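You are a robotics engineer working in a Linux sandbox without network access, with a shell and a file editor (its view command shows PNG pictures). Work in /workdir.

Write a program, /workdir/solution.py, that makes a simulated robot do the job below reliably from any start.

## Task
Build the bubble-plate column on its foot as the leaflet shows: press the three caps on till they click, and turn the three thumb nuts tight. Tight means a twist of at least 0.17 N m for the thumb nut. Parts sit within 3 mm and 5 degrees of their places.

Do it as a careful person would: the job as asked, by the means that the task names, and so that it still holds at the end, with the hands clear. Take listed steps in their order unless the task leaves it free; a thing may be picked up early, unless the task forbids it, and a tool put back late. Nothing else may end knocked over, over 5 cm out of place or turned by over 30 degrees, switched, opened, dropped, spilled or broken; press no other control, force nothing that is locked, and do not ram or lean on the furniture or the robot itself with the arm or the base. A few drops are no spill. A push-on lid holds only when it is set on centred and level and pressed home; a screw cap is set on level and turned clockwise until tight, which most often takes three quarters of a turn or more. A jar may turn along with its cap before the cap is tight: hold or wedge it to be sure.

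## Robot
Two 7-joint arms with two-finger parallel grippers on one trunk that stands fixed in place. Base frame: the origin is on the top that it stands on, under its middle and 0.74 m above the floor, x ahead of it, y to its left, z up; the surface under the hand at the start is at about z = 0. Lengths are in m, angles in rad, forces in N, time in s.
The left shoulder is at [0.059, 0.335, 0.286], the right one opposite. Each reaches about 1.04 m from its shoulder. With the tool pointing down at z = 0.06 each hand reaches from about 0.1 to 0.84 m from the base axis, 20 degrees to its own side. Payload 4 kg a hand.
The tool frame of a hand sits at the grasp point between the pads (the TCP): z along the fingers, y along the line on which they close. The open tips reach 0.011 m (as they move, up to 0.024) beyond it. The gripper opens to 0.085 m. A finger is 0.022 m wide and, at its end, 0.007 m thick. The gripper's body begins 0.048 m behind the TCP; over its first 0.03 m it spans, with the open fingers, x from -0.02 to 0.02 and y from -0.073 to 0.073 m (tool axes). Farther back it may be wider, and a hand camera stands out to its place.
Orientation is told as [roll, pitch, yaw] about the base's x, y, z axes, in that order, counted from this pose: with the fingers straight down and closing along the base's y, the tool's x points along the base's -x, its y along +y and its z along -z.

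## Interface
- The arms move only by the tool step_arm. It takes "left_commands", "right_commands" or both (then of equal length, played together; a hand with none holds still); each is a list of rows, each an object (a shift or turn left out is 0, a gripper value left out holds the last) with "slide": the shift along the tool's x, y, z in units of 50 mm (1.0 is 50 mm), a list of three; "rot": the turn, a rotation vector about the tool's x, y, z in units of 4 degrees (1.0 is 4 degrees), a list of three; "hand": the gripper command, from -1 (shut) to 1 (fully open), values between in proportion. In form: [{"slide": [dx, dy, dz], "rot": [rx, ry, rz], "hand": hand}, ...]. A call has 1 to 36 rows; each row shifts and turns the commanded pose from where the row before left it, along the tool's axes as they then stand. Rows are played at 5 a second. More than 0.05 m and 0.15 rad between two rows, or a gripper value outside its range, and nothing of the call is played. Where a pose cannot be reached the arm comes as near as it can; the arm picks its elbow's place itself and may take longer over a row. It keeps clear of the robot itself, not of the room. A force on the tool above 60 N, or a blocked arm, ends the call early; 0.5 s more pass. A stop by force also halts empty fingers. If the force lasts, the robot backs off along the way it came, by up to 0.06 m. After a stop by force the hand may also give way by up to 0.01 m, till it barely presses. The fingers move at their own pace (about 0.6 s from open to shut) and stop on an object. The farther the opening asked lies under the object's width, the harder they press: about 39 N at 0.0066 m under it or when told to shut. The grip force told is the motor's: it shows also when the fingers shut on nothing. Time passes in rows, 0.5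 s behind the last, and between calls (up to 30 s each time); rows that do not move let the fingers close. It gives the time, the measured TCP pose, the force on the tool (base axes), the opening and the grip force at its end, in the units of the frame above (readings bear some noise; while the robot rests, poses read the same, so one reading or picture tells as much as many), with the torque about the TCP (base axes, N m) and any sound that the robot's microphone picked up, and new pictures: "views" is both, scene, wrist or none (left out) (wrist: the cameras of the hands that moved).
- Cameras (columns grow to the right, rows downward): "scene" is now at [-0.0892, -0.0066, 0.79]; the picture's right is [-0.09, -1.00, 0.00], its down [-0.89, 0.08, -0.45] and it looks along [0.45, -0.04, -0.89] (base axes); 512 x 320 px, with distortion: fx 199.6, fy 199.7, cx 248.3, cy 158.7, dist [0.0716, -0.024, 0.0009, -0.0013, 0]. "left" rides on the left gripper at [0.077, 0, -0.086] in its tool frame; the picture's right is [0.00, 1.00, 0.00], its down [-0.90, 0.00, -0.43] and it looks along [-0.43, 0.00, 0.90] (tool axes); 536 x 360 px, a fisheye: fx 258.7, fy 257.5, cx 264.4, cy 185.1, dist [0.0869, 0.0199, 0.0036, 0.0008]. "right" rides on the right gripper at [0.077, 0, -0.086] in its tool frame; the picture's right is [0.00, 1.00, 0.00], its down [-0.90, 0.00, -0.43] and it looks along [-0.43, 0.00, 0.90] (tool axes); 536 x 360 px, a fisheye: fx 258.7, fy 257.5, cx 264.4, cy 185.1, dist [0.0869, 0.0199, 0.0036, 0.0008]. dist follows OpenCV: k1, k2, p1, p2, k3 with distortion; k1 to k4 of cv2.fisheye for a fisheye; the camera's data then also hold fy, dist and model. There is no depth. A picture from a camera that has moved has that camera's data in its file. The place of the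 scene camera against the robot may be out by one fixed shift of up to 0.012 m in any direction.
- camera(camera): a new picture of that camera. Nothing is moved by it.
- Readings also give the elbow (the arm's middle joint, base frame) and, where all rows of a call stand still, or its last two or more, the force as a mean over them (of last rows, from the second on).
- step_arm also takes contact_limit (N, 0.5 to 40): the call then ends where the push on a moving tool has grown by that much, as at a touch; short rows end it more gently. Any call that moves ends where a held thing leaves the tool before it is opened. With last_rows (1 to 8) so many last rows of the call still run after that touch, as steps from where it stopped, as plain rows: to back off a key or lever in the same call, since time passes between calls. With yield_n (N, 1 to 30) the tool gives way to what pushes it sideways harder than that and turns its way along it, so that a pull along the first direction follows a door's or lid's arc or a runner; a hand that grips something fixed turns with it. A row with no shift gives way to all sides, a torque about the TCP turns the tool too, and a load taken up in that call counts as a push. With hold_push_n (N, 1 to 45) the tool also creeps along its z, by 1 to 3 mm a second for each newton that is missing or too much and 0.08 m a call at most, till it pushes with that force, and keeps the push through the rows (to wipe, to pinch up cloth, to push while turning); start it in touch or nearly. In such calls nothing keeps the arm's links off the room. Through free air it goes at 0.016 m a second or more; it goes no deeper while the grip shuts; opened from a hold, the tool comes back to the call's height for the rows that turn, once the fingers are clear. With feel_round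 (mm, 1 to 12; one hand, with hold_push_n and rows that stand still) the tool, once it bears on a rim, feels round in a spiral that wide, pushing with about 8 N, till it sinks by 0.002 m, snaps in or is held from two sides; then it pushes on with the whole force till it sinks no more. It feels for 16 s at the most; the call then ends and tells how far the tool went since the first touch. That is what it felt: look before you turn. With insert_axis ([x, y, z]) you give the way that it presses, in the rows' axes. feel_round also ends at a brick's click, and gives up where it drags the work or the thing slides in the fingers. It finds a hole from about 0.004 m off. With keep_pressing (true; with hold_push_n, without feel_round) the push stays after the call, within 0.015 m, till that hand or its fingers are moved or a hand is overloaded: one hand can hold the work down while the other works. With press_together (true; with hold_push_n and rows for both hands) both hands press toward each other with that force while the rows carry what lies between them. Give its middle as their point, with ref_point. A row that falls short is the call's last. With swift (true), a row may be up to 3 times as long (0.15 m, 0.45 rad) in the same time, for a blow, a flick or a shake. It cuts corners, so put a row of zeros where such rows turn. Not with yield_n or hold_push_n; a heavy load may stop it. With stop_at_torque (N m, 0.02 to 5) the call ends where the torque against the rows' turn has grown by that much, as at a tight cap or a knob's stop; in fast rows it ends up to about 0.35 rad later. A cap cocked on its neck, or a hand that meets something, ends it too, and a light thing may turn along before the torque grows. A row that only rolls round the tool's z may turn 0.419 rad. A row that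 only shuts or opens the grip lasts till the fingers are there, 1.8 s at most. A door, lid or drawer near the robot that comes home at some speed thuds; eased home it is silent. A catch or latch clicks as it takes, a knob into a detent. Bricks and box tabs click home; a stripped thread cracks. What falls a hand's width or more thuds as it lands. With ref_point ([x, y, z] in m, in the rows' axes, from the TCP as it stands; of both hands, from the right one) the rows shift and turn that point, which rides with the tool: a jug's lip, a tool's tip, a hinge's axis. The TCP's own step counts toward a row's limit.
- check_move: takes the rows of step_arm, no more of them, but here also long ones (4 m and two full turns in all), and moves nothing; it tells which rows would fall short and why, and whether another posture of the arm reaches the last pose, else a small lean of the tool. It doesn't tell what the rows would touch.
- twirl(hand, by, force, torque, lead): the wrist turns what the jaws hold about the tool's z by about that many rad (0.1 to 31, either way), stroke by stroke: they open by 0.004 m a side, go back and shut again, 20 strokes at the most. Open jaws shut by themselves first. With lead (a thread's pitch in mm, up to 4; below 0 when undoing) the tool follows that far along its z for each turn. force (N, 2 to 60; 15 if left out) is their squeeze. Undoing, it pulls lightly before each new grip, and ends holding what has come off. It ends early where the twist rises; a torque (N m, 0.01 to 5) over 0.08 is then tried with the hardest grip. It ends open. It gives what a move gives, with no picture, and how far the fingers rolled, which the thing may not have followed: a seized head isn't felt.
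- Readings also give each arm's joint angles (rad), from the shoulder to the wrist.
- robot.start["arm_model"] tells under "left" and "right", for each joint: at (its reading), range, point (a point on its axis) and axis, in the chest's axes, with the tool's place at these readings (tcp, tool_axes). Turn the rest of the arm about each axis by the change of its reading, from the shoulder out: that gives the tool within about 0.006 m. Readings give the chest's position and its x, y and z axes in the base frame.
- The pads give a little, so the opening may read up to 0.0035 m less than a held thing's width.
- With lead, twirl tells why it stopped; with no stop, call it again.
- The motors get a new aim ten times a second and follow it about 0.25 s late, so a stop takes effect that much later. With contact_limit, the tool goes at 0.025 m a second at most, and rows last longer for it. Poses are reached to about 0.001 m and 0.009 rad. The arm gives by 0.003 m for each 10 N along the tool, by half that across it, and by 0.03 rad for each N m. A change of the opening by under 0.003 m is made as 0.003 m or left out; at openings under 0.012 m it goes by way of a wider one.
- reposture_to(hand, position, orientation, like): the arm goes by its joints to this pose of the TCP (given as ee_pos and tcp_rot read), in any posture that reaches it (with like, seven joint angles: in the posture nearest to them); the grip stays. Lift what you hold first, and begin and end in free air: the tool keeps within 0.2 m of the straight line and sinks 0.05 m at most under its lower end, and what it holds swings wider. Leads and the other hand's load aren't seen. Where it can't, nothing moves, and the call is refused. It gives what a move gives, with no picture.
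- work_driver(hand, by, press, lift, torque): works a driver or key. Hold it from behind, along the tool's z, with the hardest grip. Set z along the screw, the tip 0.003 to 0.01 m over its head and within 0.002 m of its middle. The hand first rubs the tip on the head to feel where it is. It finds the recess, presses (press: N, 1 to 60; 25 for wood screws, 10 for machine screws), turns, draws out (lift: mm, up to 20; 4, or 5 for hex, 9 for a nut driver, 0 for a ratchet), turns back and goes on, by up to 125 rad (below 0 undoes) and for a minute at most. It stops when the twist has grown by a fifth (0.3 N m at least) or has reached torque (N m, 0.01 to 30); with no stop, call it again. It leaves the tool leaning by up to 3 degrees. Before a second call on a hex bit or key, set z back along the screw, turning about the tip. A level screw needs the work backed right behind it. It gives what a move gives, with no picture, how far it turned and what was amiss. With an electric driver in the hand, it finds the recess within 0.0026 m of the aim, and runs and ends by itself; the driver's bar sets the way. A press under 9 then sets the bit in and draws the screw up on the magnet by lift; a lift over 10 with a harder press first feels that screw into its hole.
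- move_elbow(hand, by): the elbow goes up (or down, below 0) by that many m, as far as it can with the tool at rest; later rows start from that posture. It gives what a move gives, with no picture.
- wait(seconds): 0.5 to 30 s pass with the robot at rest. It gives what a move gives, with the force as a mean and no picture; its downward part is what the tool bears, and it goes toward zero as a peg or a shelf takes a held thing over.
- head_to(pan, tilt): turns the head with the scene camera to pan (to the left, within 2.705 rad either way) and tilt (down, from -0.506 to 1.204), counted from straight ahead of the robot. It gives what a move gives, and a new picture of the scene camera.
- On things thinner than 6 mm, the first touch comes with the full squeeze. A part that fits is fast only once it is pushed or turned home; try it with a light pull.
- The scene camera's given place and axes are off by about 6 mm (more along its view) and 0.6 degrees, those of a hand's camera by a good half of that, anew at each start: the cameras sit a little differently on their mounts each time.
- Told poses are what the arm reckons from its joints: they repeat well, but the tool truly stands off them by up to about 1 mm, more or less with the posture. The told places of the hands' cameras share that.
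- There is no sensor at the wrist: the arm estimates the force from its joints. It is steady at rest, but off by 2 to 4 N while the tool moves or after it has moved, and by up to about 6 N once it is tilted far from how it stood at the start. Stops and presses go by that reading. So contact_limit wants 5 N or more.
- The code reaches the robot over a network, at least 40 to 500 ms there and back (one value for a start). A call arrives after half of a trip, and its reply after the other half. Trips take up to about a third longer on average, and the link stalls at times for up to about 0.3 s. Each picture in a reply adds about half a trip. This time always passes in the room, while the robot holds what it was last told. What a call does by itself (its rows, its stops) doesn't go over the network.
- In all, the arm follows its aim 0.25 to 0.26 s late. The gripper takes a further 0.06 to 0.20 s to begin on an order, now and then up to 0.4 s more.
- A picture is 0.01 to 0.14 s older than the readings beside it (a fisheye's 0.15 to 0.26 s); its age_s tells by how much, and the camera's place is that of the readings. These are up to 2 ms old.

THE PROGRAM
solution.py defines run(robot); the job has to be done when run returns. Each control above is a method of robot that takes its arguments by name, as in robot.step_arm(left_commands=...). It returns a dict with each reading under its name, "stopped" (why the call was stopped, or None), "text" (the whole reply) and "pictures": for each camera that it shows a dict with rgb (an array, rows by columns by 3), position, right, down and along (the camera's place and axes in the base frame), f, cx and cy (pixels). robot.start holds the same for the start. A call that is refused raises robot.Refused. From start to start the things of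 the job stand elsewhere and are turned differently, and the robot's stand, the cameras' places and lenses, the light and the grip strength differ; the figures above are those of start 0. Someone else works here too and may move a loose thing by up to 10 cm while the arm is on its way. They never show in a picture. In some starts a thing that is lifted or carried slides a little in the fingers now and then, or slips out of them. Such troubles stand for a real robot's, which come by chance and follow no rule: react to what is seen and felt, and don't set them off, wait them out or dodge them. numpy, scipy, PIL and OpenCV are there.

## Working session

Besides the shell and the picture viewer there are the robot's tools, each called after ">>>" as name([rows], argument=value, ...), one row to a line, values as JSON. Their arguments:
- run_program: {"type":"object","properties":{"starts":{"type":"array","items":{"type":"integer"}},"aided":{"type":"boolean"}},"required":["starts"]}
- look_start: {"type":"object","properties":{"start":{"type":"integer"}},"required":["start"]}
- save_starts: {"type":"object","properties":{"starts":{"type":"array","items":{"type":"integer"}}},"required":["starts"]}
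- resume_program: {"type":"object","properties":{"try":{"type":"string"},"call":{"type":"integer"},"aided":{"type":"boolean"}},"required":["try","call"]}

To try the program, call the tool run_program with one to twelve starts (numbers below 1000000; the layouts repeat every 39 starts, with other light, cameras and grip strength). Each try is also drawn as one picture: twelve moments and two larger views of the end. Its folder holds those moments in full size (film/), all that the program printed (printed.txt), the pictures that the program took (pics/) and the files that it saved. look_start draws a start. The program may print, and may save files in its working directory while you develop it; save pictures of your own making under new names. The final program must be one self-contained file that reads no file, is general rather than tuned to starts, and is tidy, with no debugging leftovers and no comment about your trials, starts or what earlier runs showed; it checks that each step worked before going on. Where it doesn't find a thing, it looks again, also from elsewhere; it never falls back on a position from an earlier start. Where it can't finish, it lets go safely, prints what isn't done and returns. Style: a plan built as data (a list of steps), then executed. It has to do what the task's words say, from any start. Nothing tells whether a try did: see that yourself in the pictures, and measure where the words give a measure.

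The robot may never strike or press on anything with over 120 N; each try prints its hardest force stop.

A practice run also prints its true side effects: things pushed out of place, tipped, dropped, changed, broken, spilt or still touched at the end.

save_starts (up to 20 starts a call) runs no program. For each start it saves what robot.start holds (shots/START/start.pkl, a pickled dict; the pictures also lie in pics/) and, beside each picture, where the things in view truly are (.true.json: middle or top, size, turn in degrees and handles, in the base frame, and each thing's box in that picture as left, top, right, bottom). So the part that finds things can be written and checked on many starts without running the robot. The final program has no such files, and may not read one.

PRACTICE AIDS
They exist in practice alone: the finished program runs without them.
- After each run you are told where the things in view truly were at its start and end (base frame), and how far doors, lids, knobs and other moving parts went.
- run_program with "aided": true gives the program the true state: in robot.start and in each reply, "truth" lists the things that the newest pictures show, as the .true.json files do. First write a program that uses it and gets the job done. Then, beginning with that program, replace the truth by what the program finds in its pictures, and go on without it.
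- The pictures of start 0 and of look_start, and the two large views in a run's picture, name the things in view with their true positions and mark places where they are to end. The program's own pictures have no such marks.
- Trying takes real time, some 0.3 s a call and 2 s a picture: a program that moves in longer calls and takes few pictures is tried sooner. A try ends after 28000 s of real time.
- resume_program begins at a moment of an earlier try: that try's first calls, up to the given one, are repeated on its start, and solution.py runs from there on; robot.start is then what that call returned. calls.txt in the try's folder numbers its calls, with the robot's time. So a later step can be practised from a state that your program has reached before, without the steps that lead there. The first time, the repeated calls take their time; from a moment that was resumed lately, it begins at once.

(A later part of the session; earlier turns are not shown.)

View /workdir/v/end0.png

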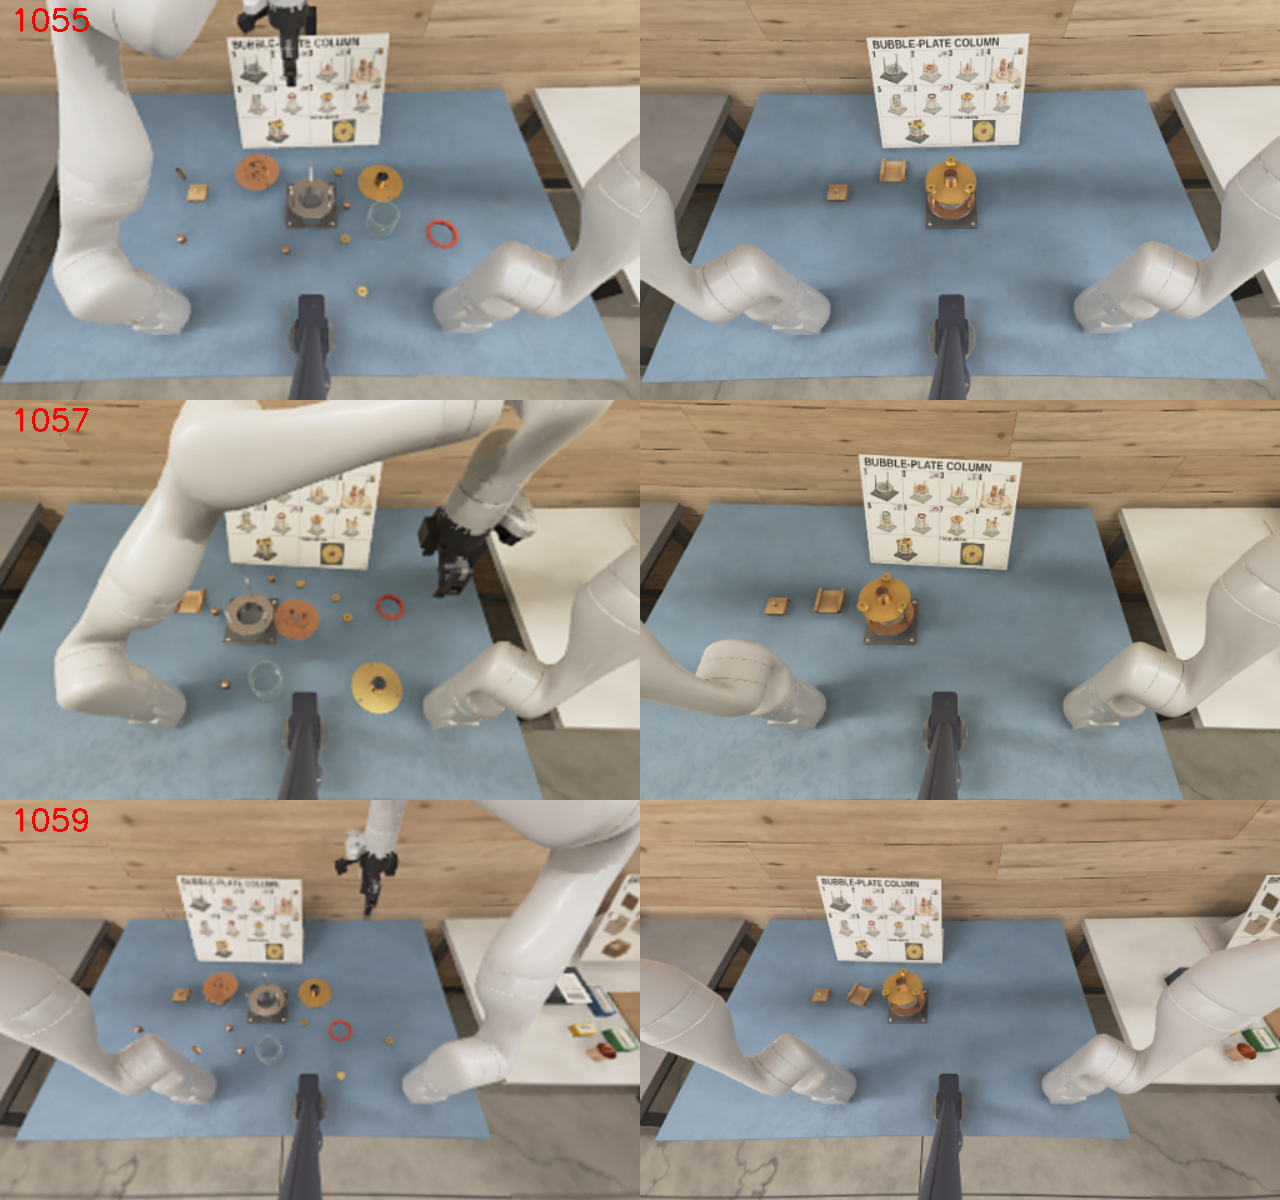

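View /workdir/v/end1.png

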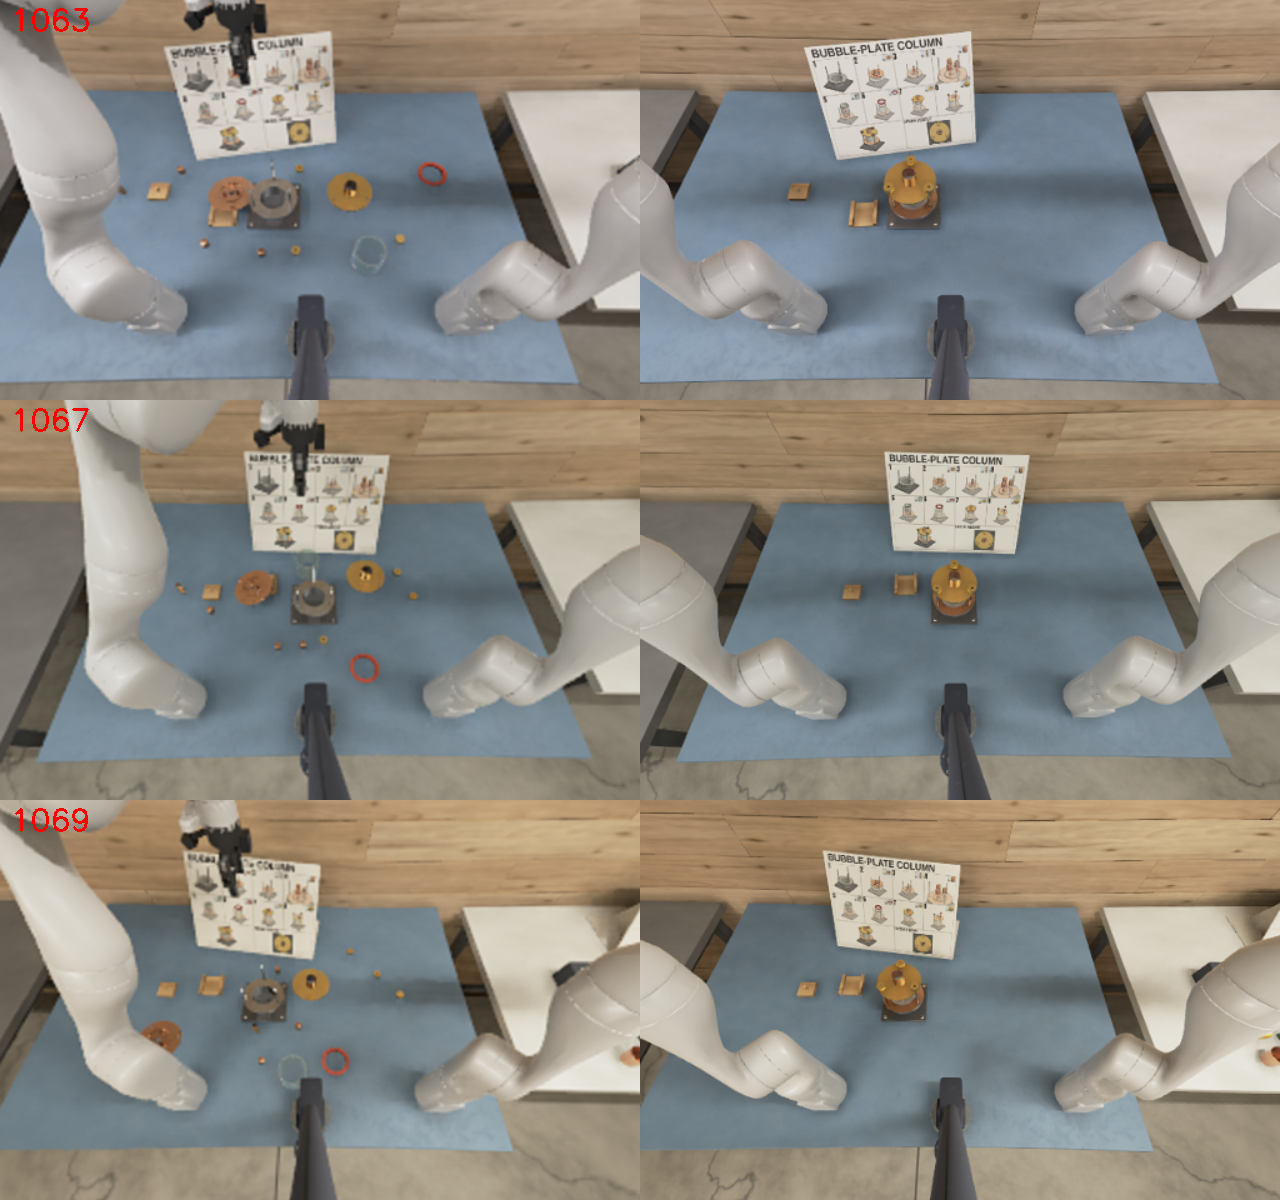

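View /workdir/v/end2.png

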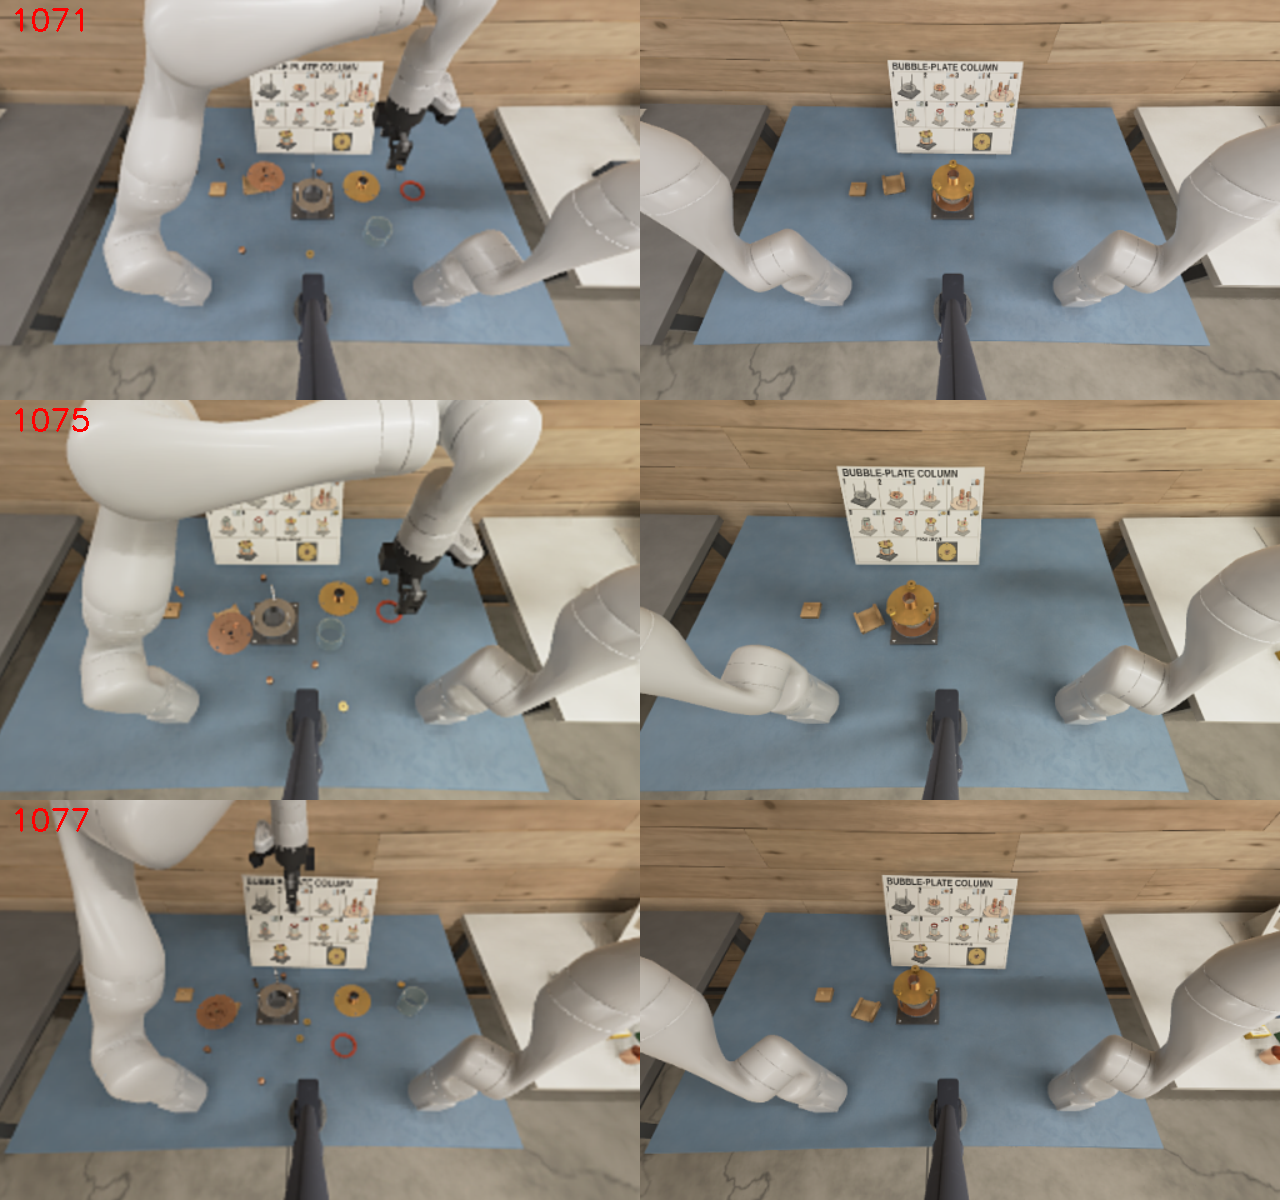

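View /workdir/v/end3.png

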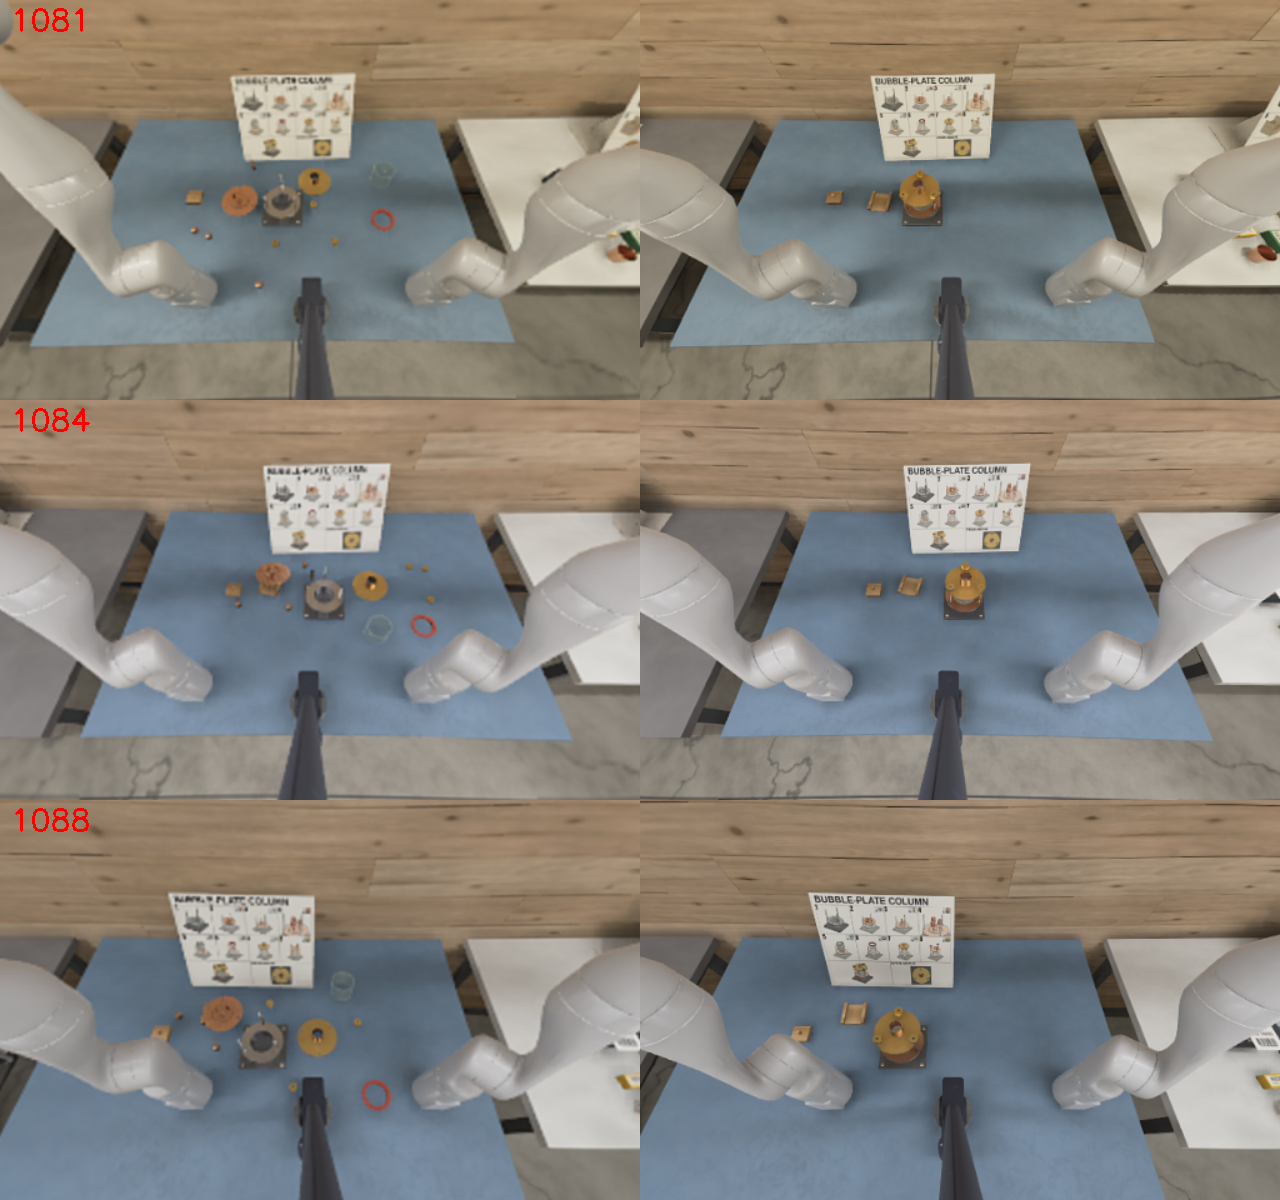

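```bash
cd /workdir; cat runs/053_start1084/printed.txt | head -60; grep -n -i "twirl\|torque" runs/053_start1084/calls.txt | head -40; wc solution.py; grep -n "^def \|^class " solution.py | wc -l; grep -n -i "torque\|twirl" solution.py
```

```text
The column is built: all three caps clicked and all three nuts are tight.
863:863 1686.1 s twirl
864:864 1754.7 s twirl
888:888 1839.2 s twirl
980:980 2078.7 s twirl
981:981 2137.9 s twirl
1006:1006 2236.2 s twirl
1094:1094 2464.6 s twirl
1095:1095 2524.8 s twirl
1130:1130 2638.2 s twirl
1175:1175 2716.2 s twirl
1236:1236 2801.9 s twirl
 2102 12501 98462 solution.py
108
1945:        reply = arm.call("twirl", hand=arm.name, by=angle - rolled, lead=THREAD / MM, **options)
1987:    The wrist's torque reading is too rough for a thumb nut, so the pads serve as a slip clutch: with a firm squeeze it
2013:                turn_nut(arm, nut, 2.6, torque=TIGHT)
```

```bash
cd /workdir; sed -n 1900,2102p solution.py; sed -n 1,60p solution.py
```

```text
    if not confirm(world, seat, [arm]):
        raise Trouble(f"the {seat.shape.name} does not sit in its place")


def reach_for(world, thing, height, width):
    """Brings the arm that has it easiest down over a part of the column, its finger tips to this height."""
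    choices = []
    for arm in builders(world):
        place = apply(seen_by(world, arm), thing.pose[:3, 3] * [1, 1, 0]) + (height + tip_reach(width)) * UP
        poses = [pose(place) @ spin(yaw) @ DOWN for yaw in np.arange(0, TURN, 6 * DEG)]
        cost, tool, opening = world.room(arm, but=[thing]).easiest(poses, width)
        choices.append((cost + 0.3 * arm.parked, arm, tool, opening))
    _, arm, tool, opening = min(choices, key=lambda choice: choice[0])
    if tool is None:
        raise Trouble(f"the {thing.shape.name} cannot be reached")
    opening = opening if width else 0.0
    world.travel(arm, world.room(arm).clear_of(tool, UP, opening), opening)
    arm.creep(shifted(tool, 0.014 * UP), 4 * MM)
    arm.creep(tool)
    return arm


def press_home(world, seat):
    """Presses a cap that has not clicked yet with the shut finger tips."""
    if seat in world.clicked:
        return
    cap = world.seated[seat]
    arm = reach_for(world, cap, cap.pose[2, 3] + CAP.height + 6 * MM, 0.0)
    idle = arm.borne
    arm.heard.clear()
    arm.touch(shifted(arm.aim, -0.012 * UP))
    for force in (30, 40):
        if not clicks(arm):
            arm.push(force)
    arm.ease(idle)
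    withdraw(world, arm)
    if not clicks(arm):
        raise Trouble("the cap does not click")
    world.clicked.add(seat)


def turn_nut(arm, nut, angle, **options):
    """Turns the nut between the fingers clockwise by this angle, or till the twist stops them."""
    rolled, stopped = 0.0, None
    while not stopped and rolled < angle - 0.3:
        reply = arm.call("twirl", hand=arm.name, by=angle - rolled, lead=THREAD / MM, **options)
        stopped, rolled = reply["stopped"], rolled + max(abs(reply.get("fingers rolled", 0.0)), 0.5)
    arm.aim = arm.pose
    nut.pose[2, 3] = max(nut.pose[2, 3] - rolled / TURN * THREAD, NUT_TIGHT)
    if stopped and "twist" not in stopped and "too hard" not in stopped:
        raise Trouble(f"turning the nut ended since {stopped}")


def reach_nut(world, nut):
    return reach_for(world, nut, nut.pose[2, 3] + 5.5 * MM, width_of(NUT))


def run_down(world, seat):
    """Turns a nut down its rod until it is just over the flange."""
    nut = world.seated[seat]
    for _ in range(4):
        arm = reach_nut(world, nut)
        turn_nut(arm, nut, max(1.0, (nut.pose[2, 3] - NUT_DOWN) / THREAD * TURN))
        withdraw(world, arm)
        fit = examine(world, seat)
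        if fit is None:
            raise Trouble("the nut is not on its rod")
        nut.pose[2, 3] = fit.pose[2, 3]
        if nut.pose[2, 3] < NUT_DOWN + 0.9 * MM:
            return
    raise Trouble("the nut does not run down its rod")


def squeeze_nut(arm):
    """Squeezes the nut firmly, but no harder than needed; gives the force by which the gripper falls short of that."""
    for under in (2 * MM, 5.5 * MM, width_of(NUT)):
        arm.grip(width_of(NUT) - under)
        if abs(arm.width - width_of(NUT)) > 3 * MM:
            raise Trouble("the fingers did not close on the nut")
        if arm.reading("grasp_force") >= SQUEEZE:
            break
    return max(0.0, SQUEEZE - arm.reading("grasp_force"))


def stands_fast(arm):
    """Whether the nut between the fingers stays put when they turn.

    The wrist's torque reading is too rough for a thumb nut, so the pads serve as a slip clutch: with a firm squeeze it
    takes some 0.25 N m to make them ride over the corners of the nut's facets, which shows in their opening. A weak
    gripper gives only about 0.2 N m, and goes on for more strokes to get all of that into the nut.
    """
    start = arm.aim
    for stroke in itertools.count(1):
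        arm.go(start)
        lack, widths, fast = squeeze_nut(arm), [arm.width], False
        while len(widths) < 19 and (lack or not fast):
            arm.follow([arm.aim @ spin(3.5 * DEG)])
            widths.append(arm.width)
            changes = [change for change in np.diff(widths) if change]
            fast = any(change > 0 for change in changes[:-1])
        arm.grip(width_of(NUT) + 10 * MM)
        if not fast or stroke > lack:
            return fast


def tighten(world, seats):
    """Tightens the nuts by turns, a little at a time so that the flange stays level, until all three stand fast."""
    for _ in range(12):
        fast = []
        for nut in map(world.seated.get, seats):
            arm = reach_nut(world, nut)
            fast.append(stands_fast(arm))
            if not fast[-1]:
                turn_nut(arm, nut, 2.6, torque=TIGHT)
            withdraw(world, arm)
        if all(fast):
            return
    raise Trouble("the nuts do not get tight")


# ---------------------------------------------------------------- the plan

CAP_SEATS = [Seat(CAP, PLATE, 51, 67, 4, RISER_CIRCLE, angle) for angle in (60, 180, 300)]
NUT_SEATS = [Seat(NUT, FOOT, 133, 136, 1.7, ROD_CIRCLE, angle) for angle in (0, 120, 240)]
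PLAN = [
    ("find the foot and the parts", World.take_stock),
    ("clear the foot", clear_foot),
    ("slide the plate down the rods", set_in, Seat(PLATE, FOOT, 48, 136, 2.5)),
    ("put the pipe into the plate", set_in, Seat(PIPE, PLATE, 33, 51, 2.5)),
    *[step for number, seat in enumerate(CAP_SEATS, 1) for step in (
        (f"set cap {number} on its riser", set_in, seat),
        (f"press cap {number} till it clicks", press_home, seat))],
    ("stand the glass on the plate", set_in, Seat(GLASS, PLATE, 50.7, 56, 2.5)),
    ("lay the gasket on the glass", set_in, Seat(GASKET, GLASS, 114, 121, 2.5)),
    ("slide the flange onto the rods", set_in, Seat(FLANGE, FOOT, 124, 136, 2.5)),
    *[step for number, seat in enumerate(NUT_SEATS, 1) for step in (
        (f"set nut {number} on its rod", set_in, seat),
        (f"run nut {number} down", run_down, seat))],
    ("turn the three nuts tight", tighten, NUT_SEATS),
]
ATTEMPTS = 8
FAILURES = Trouble, ValueError, cv2.error  # the last two come of views with nothing usable in them


def recover(world, unload):
    """Gets the hands free and clear after a step has gone wrong."""
    for arm in world.arms:
        if arm.parked or world.table is None:
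            continue
        arm.rest()
        arm.aim = arm.pose
        if arm.load and arm.width < 3 * MM:
            world.last_seen[arm.load.shape] = arm.pose[:3, 3] * [1, 1, 0]
            arm.load = None
        if not arm.load and arm.reading("grasp_force") > 5:
            arm.grip(arm.width + 8 * MM)
        withdraw(world, arm)
        if arm.load:
            unload(world, arm)


def get_clear(world):
    """Recovers with ever simpler ways to get rid of a held part; tells whether one has worked."""
    for unload in (put_away, partial(put_away, blind=True), partial(put_away, blind=True), leave_load):
        try:
            recover(world, unload)
            return True
        except FAILURES as trouble:
            print(f"getting clear: {trouble}")
    return False


def perform(world, title, action, *arguments):
    """Tries a step until it has worked; tells whether it has."""
    for _ in for_up_to(600, range(ATTEMPTS)):
        try:
            action(world, *arguments)
            for arm in world.arms:
                arm.wary = False
            return True
        except FAILURES as trouble:
            print(f"{title}: {trouble}")
        if not get_clear(world):
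            break
    return False


def stand_back(world):
    for arm in world.arms:
        if arm.load:
            leave_load(world, arm)
        world.park(arm)


def run(robot):
    world = World(robot)
    done = len(list(itertools.takewhile(lambda step: perform(world, *step), PLAN)))
    if world.table is not None:
        perform(world, "take the hands away", stand_back)
    if done < len(PLAN):
        print("Not done: " + "; ".join(title for title, *_ in PLAN[done:]))
    else:
        print("The column is built: all three caps clicked and all three nuts are tight.")
"""Builds the bubble-plate column on its foot: plate, pipe, three caps, glass, gasket, flange and three thumb nuts.

Lengths are in metres, angles in radians, poses are 4 x 4 matrices in the base frame.
"""
import itertools
import time
from contextlib import suppress
from dataclasses import dataclass, replace
from functools import cached_property, lru_cache, partial

import cv2
import numpy as np
from scipy import ndimage
from scipy.spatial import cKDTree
from scipy.spatial.distance import cdist
from scipy.spatial.transform import Rotation

MM = 0.001
DEG = np.pi / 180
TURN = 2 * np.pi
UP = np.array([0.0, 0.0, 1.0])


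class Trouble(Exception):
    """A step did not work."""


def for_up_to(seconds, items):
    """The items, until the program has spent that much computing time on them."""
    end = time.process_time() + seconds
    for item in items:
        yield item
        if time.process_time() > end:
            return


# ---------------------------------------------------------------- geometry

def pose(position=(0, 0, 0), rotation=None):
    T = np.eye(4)
    T[:3, 3] = position
    if rotation is not None:
        T[:3, :3] = rotation
    return T


def rot(vector):
    return cv2.Rodrigues(np.asarray(vector, float))[0]


def rotvec(R):
    return Rotation.from_matrix(R[:3, :3]).as_rotvec()


def spin(angle):
    return pose(rotation=rot([0, 0, angle]))


def inverse(T):
    return pose(-T[:3, :3].T @ T[:3, 3], T[:3, :3].T)
```

>>> run_program(starts=[1093,1095,1097,1099,1101,1103,1105,1107,1109,1111,1113,1115])

```text
start 1093: the program ran to its end; ended at 3142 s after 1627 calls; force stops 0; side effects: none; picture: runs/054_start1093/film.png
truly, at the start (base frame, m): bubble plate middle [0.649, -0.04, 0.027], turned -16.0 degrees; overflow pipe middle [0.835, -0.095, 0.024], turned -101.0 degrees; sight glass middle [0.431, -0.116, 0.035], turned 78.0 degrees; red gasket middle [0.281, 0.207, 0.005], turned -134.0 degrees; brass flange middle [0.25, -0.045, 0.018], turned -46.0 degrees; bubble cap middle [0.566, 0.075, 0.011], turned -140.0 degrees; bubble cap middle [0.482, 0.195, 0.011], turned 159.0 degrees; bubble cap middle [0.694, 0.124, 0.011], turned -31.0 degrees; thumb nut middle [0.388, 0.197, 0.008], turned -108.0 degrees; thumb nut middle [0.093, -0.168, 0.008], turned -64.0 degrees; thumb nut middle [0.127, 0.077, 0.008], turned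 -119.0 degrees; leaflet middle [0.463, -0.286, 0.133], turned -179.0 degrees
truly, at the end (base frame, m): bubble plate middle [0.449, 0.01, 0.057], turned 60.0 degrees; sight glass middle [0.45, 0.009, 0.085], turned 96.0 degrees; brass flange middle [0.45, 0.009, 0.141], turned 60.0 degrees; thumb nut middle [0.45, -0.044, 0.135], turned -50.0 degrees; thumb nut middle [0.403, 0.037, 0.135], turned -44.0 degrees; thumb nut middle [0.497, 0.037, 0.135], turned -178.0 degrees; leaflet middle [0.463, -0.286, 0.133], turned -179.0 degrees
put the pipe into the plate: the right arm was stopped in row 4 (right hand): the held thing left the tool; the commanded pose is now the measured one
The column is built: all three caps clicked and all three nuts are tight.

start 1095: the program ran to its end; ended at 3321 s after 1565 calls; force stops 0; side effects: none; picture: runs/054_start1095/film.png
truly, at the start (base frame, m): bubble plate middle [0.399, 0.258, 0.021], turned -44.0 degrees; overflow pipe middle [0.491, 0.128, 0.024], turned 173.0 degrees; sight glass middle [0.209, 0.064, 0.035], turned -63.0 degrees; red gasket middle [0.171, -0.076, 0.005], turned 2.0 degrees; brass flange middle [0.427, -0.047, 0.018], turned -19.0 degrees; bubble cap middle [0.434, 0.386, 0.011], turned 147.0 degrees; bubble cap middle [0.242, 0.258, 0.011], turned 170.0 degrees; bubble cap middle [0.166, 0.364, 0.011], turned 19.0 degrees; thumb nut middle [0.373, -0.197, 0.008], turned -11.0 degrees; thumb nut middle [0.124, -0.243, 0.008], turned 25.0 degrees; thumb nut middle [0.459, 0.067, 0.008], turned -122.0 degrees; leaflet middle [0.651, 0.011, 0.133], turned -89.0 degrees; plate rest middle [0.465, 0.291, 0.009], turned -126.0 degrees
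truly, at the end (base frame, m): bubble plate middle [0.34, 0.1, 0.057], turned -90.0 degrees; overflow pipe middle [0.34, 0.1, 0.057], turned -142.0 degrees; sight glass middle [0.341, 0.1, 0.085], turned 41.0 degrees; brass flange middle [0.34, 0.1, 0.141], turned 30.0 degrees; bubble cap middle [0.32, 0.1, 0.062], turned 67.0 degrees; bubble cap middle [0.351, 0.118, 0.062], turned -134.0 degrees; bubble cap middle [0.351, 0.082, 0.062], turned 27.0 degrees; thumb nut middle [0.313, 0.147, 0.135], turned 14.0 degrees; thumb nut middle [0.313, 0.053, 0.135], turned -126.0 degrees; thumb nut middle [0.394, 0.1, 0.135], turned -112.0 degrees; copper cup middle [0.165, -0.945, 0.021], turned -90.0 degrees; yellow box middle [0.245, -0.945, 0.012], turned -85.0 degrees; label feeder middle [0.396, -0.915, 0.038], turned -90.0 degrees
The column is built: all three caps clicked and all three nuts are tight.

start 1097: the program ran to its end; ended at 1056 s after 333 calls; force stops 0; side effects: none; picture: runs/054_start1097/film.png
truly, at the start (base frame, m): bubble plate middle [0.372, 0.246, 0.023], turned -170.0 degrees; overflow pipe middle [0.298, 0.085, 0.032], turned 9.0 degrees; sight glass middle [0.484, -0.181, 0.035], turned 147.0 degrees; red gasket middle [0.125, -0.162, 0.005], turned 112.0 degrees; brass flange middle [0.409, -0.024, 0.018], turned 171.0 degrees; bubble cap middle [0.41, 0.098, 0.011], turned 20.0 degrees; bubble cap middle [0.153, 0.36, 0.011], turned -172.0 degrees; bubble cap middle [0.428, 0.402, 0.011], turned 9.0 degrees; thumb nut middle [0.228, -0.018, 0.008], turned -162.0 degrees; thumb nut middle [0.16, -0.051, 0.008], turned -164.0 degrees; thumb nut middle [0.337, -0.214, 0.008], turned 73.0 degrees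; leaflet middle [0.595, 0.12, 0.133], turned -89.0 degrees; plate rest middle [0.314, 0.246, 0.009], turned -101.0 degrees; peg block middle [0.33, 0.42, 0.015], turned -90.0 degrees
truly, at the end (base frame, m): bubble plate middle [0.372, 0.246, 0.023], turned -170.0 degrees; overflow pipe middle [0.298, 0.085, 0.032], turned 9.0 degrees; sight glass middle [0.484, -0.181, 0.035], turned 147.0 degrees; red gasket middle [0.125, -0.162, 0.005], turned 112.0 degrees; brass flange middle [0.36, -0.08, 0.018], turned 150.0 degrees; bubble cap middle [0.41, 0.098, 0.011], turned 20.0 degrees; bubble cap middle [0.153, 0.36, 0.011], turned -172.0 degrees; bubble cap middle [0.428, 0.402, 0.011], turned 9.0 degrees; thumb nut middle [0.228, -0.018, 0.008], turned -162.0 degrees; thumb nut middle [0.16, -0.051, 0.008], turned -164.0 degrees; thumb nut middle [0.337, -0.214, 0.008], turned 73.0 degrees; label feeder middle [0.346, -0.915, 0.038], turned -90.0 degrees; yellow box middle [0.195, -0.945, 0.012], turned -85.0 degrees; copper cup middle [0.115, -0.945, 0.021], turned -90.0 degrees
clear the foot: there is no way to take the pipe
clear the foot: there is no way to take the pipe
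clear the foot: there is no way to take the pipe
Not done: clear the foot; slide the plate down the rods; put the pipe into the plate; set cap 1 on its riser; press cap 1 till it clicks; set cap 2 on its riser; press cap 2 till it clicks; set cap 3 on its riser; press cap 3 till it clicks; stand the glass on the plate; lay the gasket on the glass; slide the flange onto the rods; set nut 1 on its rod; run nut 1 down; set nut 2 on its rod; run nut 2 down; set nut 3 on its rod; run nut 3 down; turn the three nuts tight

start 1099: the program ran to its end; ended at 3057 s after 1629 calls; force stops 0; side effects: none; picture: runs/054_start1099/film.png
truly, at the start (base frame, m): bubble plate middle [0.453, 0.22, 0.021], turned 81.0 degrees; overflow pipe middle [0.349, 0.104, 0.032], turned 114.0 degrees; sight glass middle [0.147, 0.104, 0.035], turned 74.0 degrees; red gasket middle [0.187, -0.246, 0.005], turned 72.0 degrees; brass flange middle [0.309, -0.082, 0.018], turned 53.0 degrees; bubble cap middle [0.151, 0.453, 0.011], turned -31.0 degrees; bubble cap middle [0.217, 0.423, 0.011], turned 165.0 degrees; bubble cap middle [0.206, 0.201, 0.011], turned 20.0 degrees; thumb nut middle [0.509, -0.236, 0.008], turned 2.0 degrees; thumb nut middle [0.174, -0.07, 0.008], turned 179.0 degrees; thumb nut middle [0.321, -0.359, 0.008], turned -82.0 degrees; plate rest middle [0.391, 0.275, 0.009], turned -85.0 degrees; peg block middle [0.38, 0.42, 0.015], turned -90.0 degrees; leaflet middle [0.66, 0.024, 0.133], turned -89.0 degrees
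truly, at the end (base frame, m): bubble plate middle [0.34, 0.1, 0.057], turned 30.0 degrees; overflow pipe middle [0.341, 0.1, 0.057], turned 178.0 degrees; sight glass middle [0.341, 0.099, 0.085], turned 162.0 degrees; brass flange middle [0.34, 0.099, 0.141], turned 30.0 degrees; bubble cap middle [0.32, 0.1, 0.062], turned -95.0 degrees; bubble cap middle [0.351, 0.117, 0.062], turned 56.0 degrees; thumb nut middle [0.313, 0.147, 0.135], turned -67.0 degrees; thumb nut middle [0.394, 0.1, 0.135], turned -114.0 degrees; thumb nut middle [0.313, 0.053, 0.135], turned 121.0 degrees; copper cup middle [0.165, -0.945, 0.021], turned -90.0 degrees; yellow box middle [0.245, -0.945, 0.012], turned -85.0 degrees; label feeder middle [0.396, -0.915, 0.038], turned -90.0 degrees
The column is built: all three caps clicked and all three nuts are tight.

start 1101: the program ran to its end; ended at 2897 s after 1412 calls; force stops 0; side effects: none; picture: runs/054_start1101/film.png
truly, at the start (base frame, m): bubble plate middle [0.227, 0.104, 0.014], turned -167.0 degrees; overflow pipe middle [0.394, 0.326, 0.03], turned 113.0 degrees; sight glass middle [0.477, 0.053, 0.035], turned 83.0 degrees; red gasket middle [0.299, -0.142, 0.005], turned -94.0 degrees; brass flange middle [0.46, -0.094, 0.018], turned 0.0 degrees; bubble cap middle [0.227, 0.257, 0.011], turned 119.0 degrees; bubble cap middle [0.272, 0.265, 0.011], turned -38.0 degrees; bubble cap middle [0.325, 0.263, 0.011], turned 127.0 degrees; thumb nut middle [0.174, -0.199, 0.008], turned -129.0 degrees; thumb nut middle [0.202, -0.061, 0.008], turned 12.0 degrees; thumb nut middle [0.418, -0.272, 0.008], turned -101.0 degrees; plate rest middle [0.41, 0.309, 0.009], turned -118.0 degrees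; leaflet middle [0.651, 0.072, 0.133], turned -93.0 degrees
truly, at the end (base frame, m): bubble plate middle [0.34, 0.1, 0.057], turned -90.0 degrees; sight glass middle [0.341, 0.1, 0.085], turned -125.0 degrees; brass flange middle [0.34, 0.1, 0.141], turned 30.0 degrees; thumb nut middle [0.313, 0.147, 0.135], turned -153.0 degrees; thumb nut middle [0.394, 0.1, 0.135], turned -13.0 degrees; thumb nut middle [0.313, 0.053, 0.135], turned -64.0 degrees; copper cup middle [0.165, -0.945, 0.021], turned -90.0 degrees; yellow box middle [0.245, -0.945, 0.012], turned -85.0 degrees; label feeder middle [0.396, -0.915, 0.038], turned -90.0 degrees
lay the gasket on the glass: the gasket is no longer in its place
The column is built: all three caps clicked and all three nuts are tight.

start 1103: the program ran to its end; ended at 4035 s after 2081 calls; force stops 0; side effects: none; picture: runs/054_start1103/film.png
truly, at the start (base frame, m): bubble plate middle [0.454, 0.251, 0.024], turned 5.0 degrees; overflow pipe middle [0.278, 0.224, 0.008], turned 177.0 degrees; sight glass middle [0.192, -0.079, 0.035], turned 36.0 degrees; red gasket middle [0.175, 0.092, 0.005], turned 111.0 degrees; brass flange middle [0.408, -0.124, 0.018], turned -178.0 degrees; bubble cap middle [0.204, 0.328, 0.011], turned 76.0 degrees; bubble cap middle [0.345, 0.274, 0.011], turned 12.0 degrees; bubble cap middle [0.3, 0.254, 0.011], turned -160.0 degrees; thumb nut middle [0.307, -0.325, 0.008], turned 51.0 degrees; thumb nut middle [0.36, -0.018, 0.008], turned 130.0 degrees; thumb nut middle [0.456, -0.232, 0.008], turned -136.0 degrees; leaflet middle [0.66, 0.168, 0.133], turned -90.0 degrees; plate rest middle [0.431, 0.312, 0.009], turned -110.0 degrees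; peg block middle [0.38, 0.42, 0.015], turned -90.0 degrees
truly, at the end (base frame, m): bubble plate middle [0.341, 0.1, 0.057], turned 30.0 degrees; overflow pipe middle [0.341, 0.1, 0.057], turned 118.0 degrees; sight glass middle [0.341, 0.1, 0.085], turned -24.0 degrees; brass flange middle [0.34, 0.1, 0.141], turned 150.0 degrees; bubble cap middle [0.351, 0.082, 0.062], turned 66.0 degrees; bubble cap middle [0.32, 0.1, 0.062], turned -17.0 degrees; bubble cap middle [0.351, 0.118, 0.062], turned 121.0 degrees; thumb nut middle [0.313, 0.053, 0.135], turned -34.0 degrees; thumb nut middle [0.394, 0.1, 0.135], turned 94.0 degrees; thumb nut middle [0.313, 0.147, 0.135], turned -126.0 degrees; copper cup middle [0.165, -0.945, 0.021], turned -90.0 degrees; yellow box middle [0.245, -0.945, 0.012], turned -85.0 degrees; label feeder middle [0.396, -0.915, 0.038], turned -90.0 degrees
The column is built: all three caps clicked and all three nuts are tight.

start 1105: the program ran to its end; ended at 3004 s after 1754 calls; force stops 0; side effects: none; picture: runs/054_start1105/film.png
truly, at the start (base frame, m): bubble plate middle [0.36, 0.304, 0.027], turned -63.0 degrees; overflow pipe middle [0.195, 0.262, 0.024], turned 2.0 degrees; sight glass middle [0.167, -0.028, 0.035], turned -83.0 degrees; red gasket middle [0.157, 0.157, 0.005], turned -161.0 degrees; brass flange middle [0.431, -0.073, 0.018], turned -158.0 degrees; bubble cap middle [0.304, 0.018, 0.011], turned -118.0 degrees; bubble cap middle [0.474, 0.121, 0.011], turned -179.0 degrees; bubble cap middle [0.233, 0.465, 0.011], turned 53.0 degrees; thumb nut middle [0.37, -0.221, 0.008], turned 157.0 degrees; thumb nut middle [0.325, -0.29, 0.008], turned -147.0 degrees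; thumb nut middle [0.259, 0.004, 0.008], turned -165.0 degrees; leaflet middle [0.66, 0.105, 0.133], turned -91.0 degrees; plate rest middle [0.36, 0.304, 0.009], turned -78.0 degrees
truly, at the end (base frame, m): bubble plate middle [0.34, 0.149, 0.057], turned -90.0 degrees; sight glass middle [0.34, 0.15, 0.085], turned -31.0 degrees; brass flange middle [0.34, 0.15, 0.141], turned -90.0 degrees; thumb nut middle [0.313, 0.197, 0.135], turned -83.0 degrees; thumb nut middle [0.313, 0.103, 0.135], turned -83.0 degrees; thumb nut middle [0.394, 0.15, 0.135], turned -138.0 degrees; copper cup middle [0.165, -0.895, 0.021], turned -90.0 degrees; yellow box middle [0.245, -0.895, 0.012], turned -85.0 degrees; label feeder middle [0.396, -0.865, 0.038], turned -90.0 degrees; green box middle [0.21, -0.99, 0.014], turned 4.0 degrees
set nut 3 on its rod: the left arm was stopped in row 16 (left hand): the held thing left the tool; the commanded pose is now the measured one
The column is built: all three caps clicked and all three nuts are tight.

start 1107: the program ran to its end; ended at 3226 s after 1400 calls; force stops 0; side effects: none; picture: runs/054_start1107/film.png
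truly, at the start (base frame, m): bubble plate middle [0.327, 0.141, 0.027], turned -89.0 degrees; overflow pipe middle [0.229, 0.051, 0.024], turned 105.0 degrees; sight glass middle [0.188, -0.082, 0.035], turned -159.0 degrees; red gasket middle [0.498, -0.337, 0.005], turned -94.0 degrees; brass flange middle [0.467, -0.118, 0.018], turned 179.0 degrees; bubble cap middle [0.189, 0.023, 0.011], turned 35.0 degrees; bubble cap middle [0.471, -0.003, 0.011], turned 142.0 degrees; bubble cap middle [0.46, 0.059, 0.011], turned -72.0 degrees; thumb nut middle [0.42, -0.379, 0.008], turned 92.0 degrees; thumb nut middle [0.352, -0.313, 0.008], turned -83.0 degrees; thumb nut middle [0.32, -0.155, 0.008], turned 131.0 degrees; leaflet middle [0.657, -0.005, 0.133], turned -88.0 degrees; plate rest middle [0.296, 0.135, 0.009], turned -81.0 degrees; peg block middle [0.38, 0.32, 0.015], turned -90.0 degrees
truly, at the end (base frame, m): bubble plate middle [0.34, 0.001, 0.057], turned -90.0 degrees; overflow pipe middle [0.34, 0.001, 0.057], turned 96.0 degrees; sight glass middle [0.34, 0.0, 0.086], turned -171.0 degrees; brass flange middle [0.341, 0.0, 0.141], turned -90.0 degrees; bubble cap middle [0.351, -0.017, 0.062], turned -54.0 degrees; bubble cap middle [0.351, 0.018, 0.062], turned 151.0 degrees; bubble cap middle [0.32, 0.001, 0.062], turned -81.0 degrees; thumb nut middle [0.313, -0.047, 0.135], turned 91.0 degrees; thumb nut middle [0.313, 0.047, 0.135], turned -3.0 degrees; thumb nut middle [0.394, 0.0, 0.135], turned 111.0 degrees
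run nut 2 down: turning the nut ended since the grip shut on nothing
run nut 3 down: turning the nut ended since the grip shut on nothing
The column is built: all three caps clicked and all three nuts are tight.

start 1109: the program ran to its end; ended at 2801 s after 1379 calls; force stops 0; side effects: none; picture: runs/054_start1109/film.png
truly, at the start (base frame, m): bubble plate middle [0.464, 0.292, 0.027], turned -2.0 degrees; overflow pipe middle [0.475, 0.159, 0.024], turned 120.0 degrees; sight glass middle [0.398, -0.258, 0.035], turned 153.0 degrees; red gasket middle [0.089, -0.184, 0.005], turned -44.0 degrees; brass flange middle [0.411, -0.04, 0.018], turned 176.0 degrees; bubble cap middle [0.156, -0.036, 0.011], turned -89.0 degrees; bubble cap middle [0.483, 0.115, 0.011], turned -103.0 degrees; bubble cap middle [0.285, 0.186, 0.011], turned 93.0 degrees; thumb nut middle [0.501, -0.204, 0.008], turned -83.0 degrees; thumb nut middle [0.226, -0.047, 0.008], turned 96.0 degrees; thumb nut middle [0.278, -0.027, 0.008], turned 121.0 degrees; leaflet middle [0.655, 0.07, 0.133], turned -91.0 degrees; plate rest middle [0.436, 0.288, 0.009], turned -91.0 degrees; peg block middle [0.38, 0.42, 0.015], turned -90.0 degrees
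truly, at the end (base frame, m): bubble plate middle [0.341, 0.1, 0.057], turned 30.0 degrees; sight glass middle [0.341, 0.1, 0.085], turned -115.0 degrees; brass flange middle [0.34, 0.1, 0.141], turned 150.0 degrees; thumb nut middle [0.313, 0.053, 0.135], turned -55.0 degrees; thumb nut middle [0.313, 0.147, 0.135], turned 96.0 degrees; thumb nut middle [0.394, 0.1, 0.135], turned 93.0 degrees; copper cup middle [0.165, -0.945, 0.021], turned -90.0 degrees; yellow box middle [0.245, -0.945, 0.012], turned -85.0 degrees; label feeder middle [0.396, -0.915, 0.038], turned -90.0 degrees
The column is built: all three caps clicked and all three nuts are tight.

start 1111: the program ran to its end; ended at 2933 s after 1411 calls; force stops 0; side effects: none; picture: runs/054_start1111/film.png
truly, at the start (base frame, m): bubble plate middle [0.464, 0.176, 0.027], turned 4.0 degrees; overflow pipe middle [0.175, 0.164, 0.024], turned -33.0 degrees; sight glass middle [0.47, -0.016, 0.035], turned 94.0 degrees; red gasket middle [0.209, -0.165, 0.005], turned -80.0 degrees; brass flange middle [0.423, -0.166, 0.018], turned -12.0 degrees; bubble cap middle [0.206, -0.011, 0.011], turned -17.0 degrees; bubble cap middle [0.554, 0.272, 0.011], turned -11.0 degrees; bubble cap middle [0.359, 0.149, 0.011], turned -107.0 degrees; thumb nut middle [0.116, -0.124, 0.008], turned 104.0 degrees; thumb nut middle [0.32, -0.317, 0.008], turned 2.0 degrees; thumb nut middle [0.254, -0.292, 0.008], turned 0.0 degrees; plate rest middle [0.43, 0.19, 0.009], turned -94.0 degrees; leaflet middle [0.652, -0.007, 0.133], turned -92.0 degrees; peg block middle [0.38, 0.32, 0.015], turned -90.0 degrees
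truly, at the end (base frame, m): bubble plate middle [0.34, 0.0, 0.057], turned 30.0 degrees; sight glass middle [0.339, -0.001, 0.085], turned 161.0 degrees; brass flange middle [0.34, 0.0, 0.141], turned 30.0 degrees; thumb nut middle [0.394, 0.0, 0.135], turned 153.0 degrees; thumb nut middle [0.313, -0.047, 0.135], turned 125.0 degrees; thumb nut middle [0.313, 0.047, 0.135], turned -58.0 degrees
The column is built: all three caps clicked and all three nuts are tight.

start 1113: the program ran to its end; ended at 5361 s after 2258 calls; force stops 0; side effects: none; picture: runs/054_start1113/film.png
truly, at the start (base frame, m): bubble plate middle [0.306, 0.054, 0.024], turned 87.0 degrees; overflow pipe middle [0.374, 0.243, 0.024], turned 175.0 degrees; sight glass middle [0.196, -0.263, 0.035], turned -109.0 degrees; red gasket middle [0.303, -0.439, 0.005], turned 91.0 degrees; brass flange middle [0.334, -0.191, 0.018], turned 173.0 degrees; bubble cap middle [0.337, -0.052, 0.011], turned -162.0 degrees; bubble cap middle [0.11, -0.029, 0.011], turned 38.0 degrees; bubble cap middle [0.291, 0.205, 0.011], turned -19.0 degrees; thumb nut middle [0.432, -0.334, 0.008], turned -143.0 degrees; thumb nut middle [0.106, -0.112, 0.008], turned 163.0 degrees; thumb nut middle [0.328, -0.344, 0.008], turned 157.0 degrees; leaflet middle [0.526, 0.003, 0.133], turned -92.0 degrees
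truly, at the end (base frame, m): bubble plate middle [0.24, -0.05, 0.057], turned 30.0 degrees; overflow pipe middle [0.24, -0.05, 0.057], turned 15.0 degrees; sight glass middle [0.24, -0.05, 0.085], turned -158.0 degrees; brass flange middle [0.24, -0.051, 0.141], turned 150.0 degrees; bubble cap middle [0.25, -0.032, 0.062], turned -87.0 degrees; bubble cap middle [0.22, -0.05, 0.062], turned 69.0 degrees; bubble cap middle [0.251, -0.067, 0.062], turned -158.0 degrees; thumb nut middle [0.213, -0.097, 0.135], turned -63.0 degrees; thumb nut middle [0.294, -0.05, 0.135], turned -129.0 degrees; thumb nut middle [0.213, -0.003, 0.135], turned -122.0 degrees
put the pipe into the plate: the left arm was stopped in row 10 (left hand): the held thing left the tool; the commanded pose is now the measured one
put the pipe into the plate: there is no way to take the pipe
put the pipe into the plate: the right arm was stopped in row 8 (right hand): the held thing left the tool; the commanded pose is now the measured one
The column is built: all three caps clicked and all three nuts are tight.

start 1115: the program ran to its end; ended at 2629 s after 1390 calls; force stops 0; side effects: none; picture: runs/054_start1115/film.png
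truly, at the start (base frame, m): bubble plate middle [0.309, 0.231, 0.025], turned 175.0 degrees; overflow pipe middle [0.169, 0.198, 0.024], turned 53.0 degrees; sight glass middle [0.146, 0.061, 0.035], turned 159.0 degrees; red gasket middle [0.385, -0.212, 0.005], turned -109.0 degrees; brass flange middle [0.375, -0.053, 0.018], turned -52.0 degrees; bubble cap middle [0.407, 0.202, 0.011], turned 168.0 degrees; bubble cap middle [0.161, -0.049, 0.011], turned 0.0 degrees; bubble cap middle [0.469, 0.341, 0.011], turned -132.0 degrees; thumb nut middle [0.275, -0.282, 0.008], turned 29.0 degrees; thumb nut middle [0.482, -0.208, 0.008], turned 23.0 degrees; thumb nut middle [0.231, -0.081, 0.008], turned -136.0 degrees; leaflet middle [0.615, 0.188, 0.133], turned -91.0 degrees; plate rest middle [0.263, 0.27, 0.009], turned -86.0 degrees; peg block middle [0.33, 0.42, 0.015], turned -90.0 degrees
truly, at the end (base frame, m): bubble plate middle [0.29, 0.1, 0.057], turned -90.0 degrees; sight glass middle [0.29, 0.101, 0.085], turned -94.0 degrees; brass flange middle [0.29, 0.1, 0.141], turned 30.0 degrees; bubble cap middle [0.3, 0.083, 0.062], turned 116.0 degrees; thumb nut middle [0.263, 0.053, 0.135], turned -174.0 degrees; thumb nut middle [0.263, 0.147, 0.135], turned 29.0 degrees; thumb nut middle [0.344, 0.1, 0.135], turned -52.0 degrees; label feeder middle [0.346, -0.915, 0.038], turned -90.0 degrees; yellow box middle [0.195, -0.945, 0.012], turned -85.0 degrees; copper cup middle [0.115, -0.945, 0.021], turned -90.0 degrees
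The column is built: all three caps clicked and all three nuts are tight.
```

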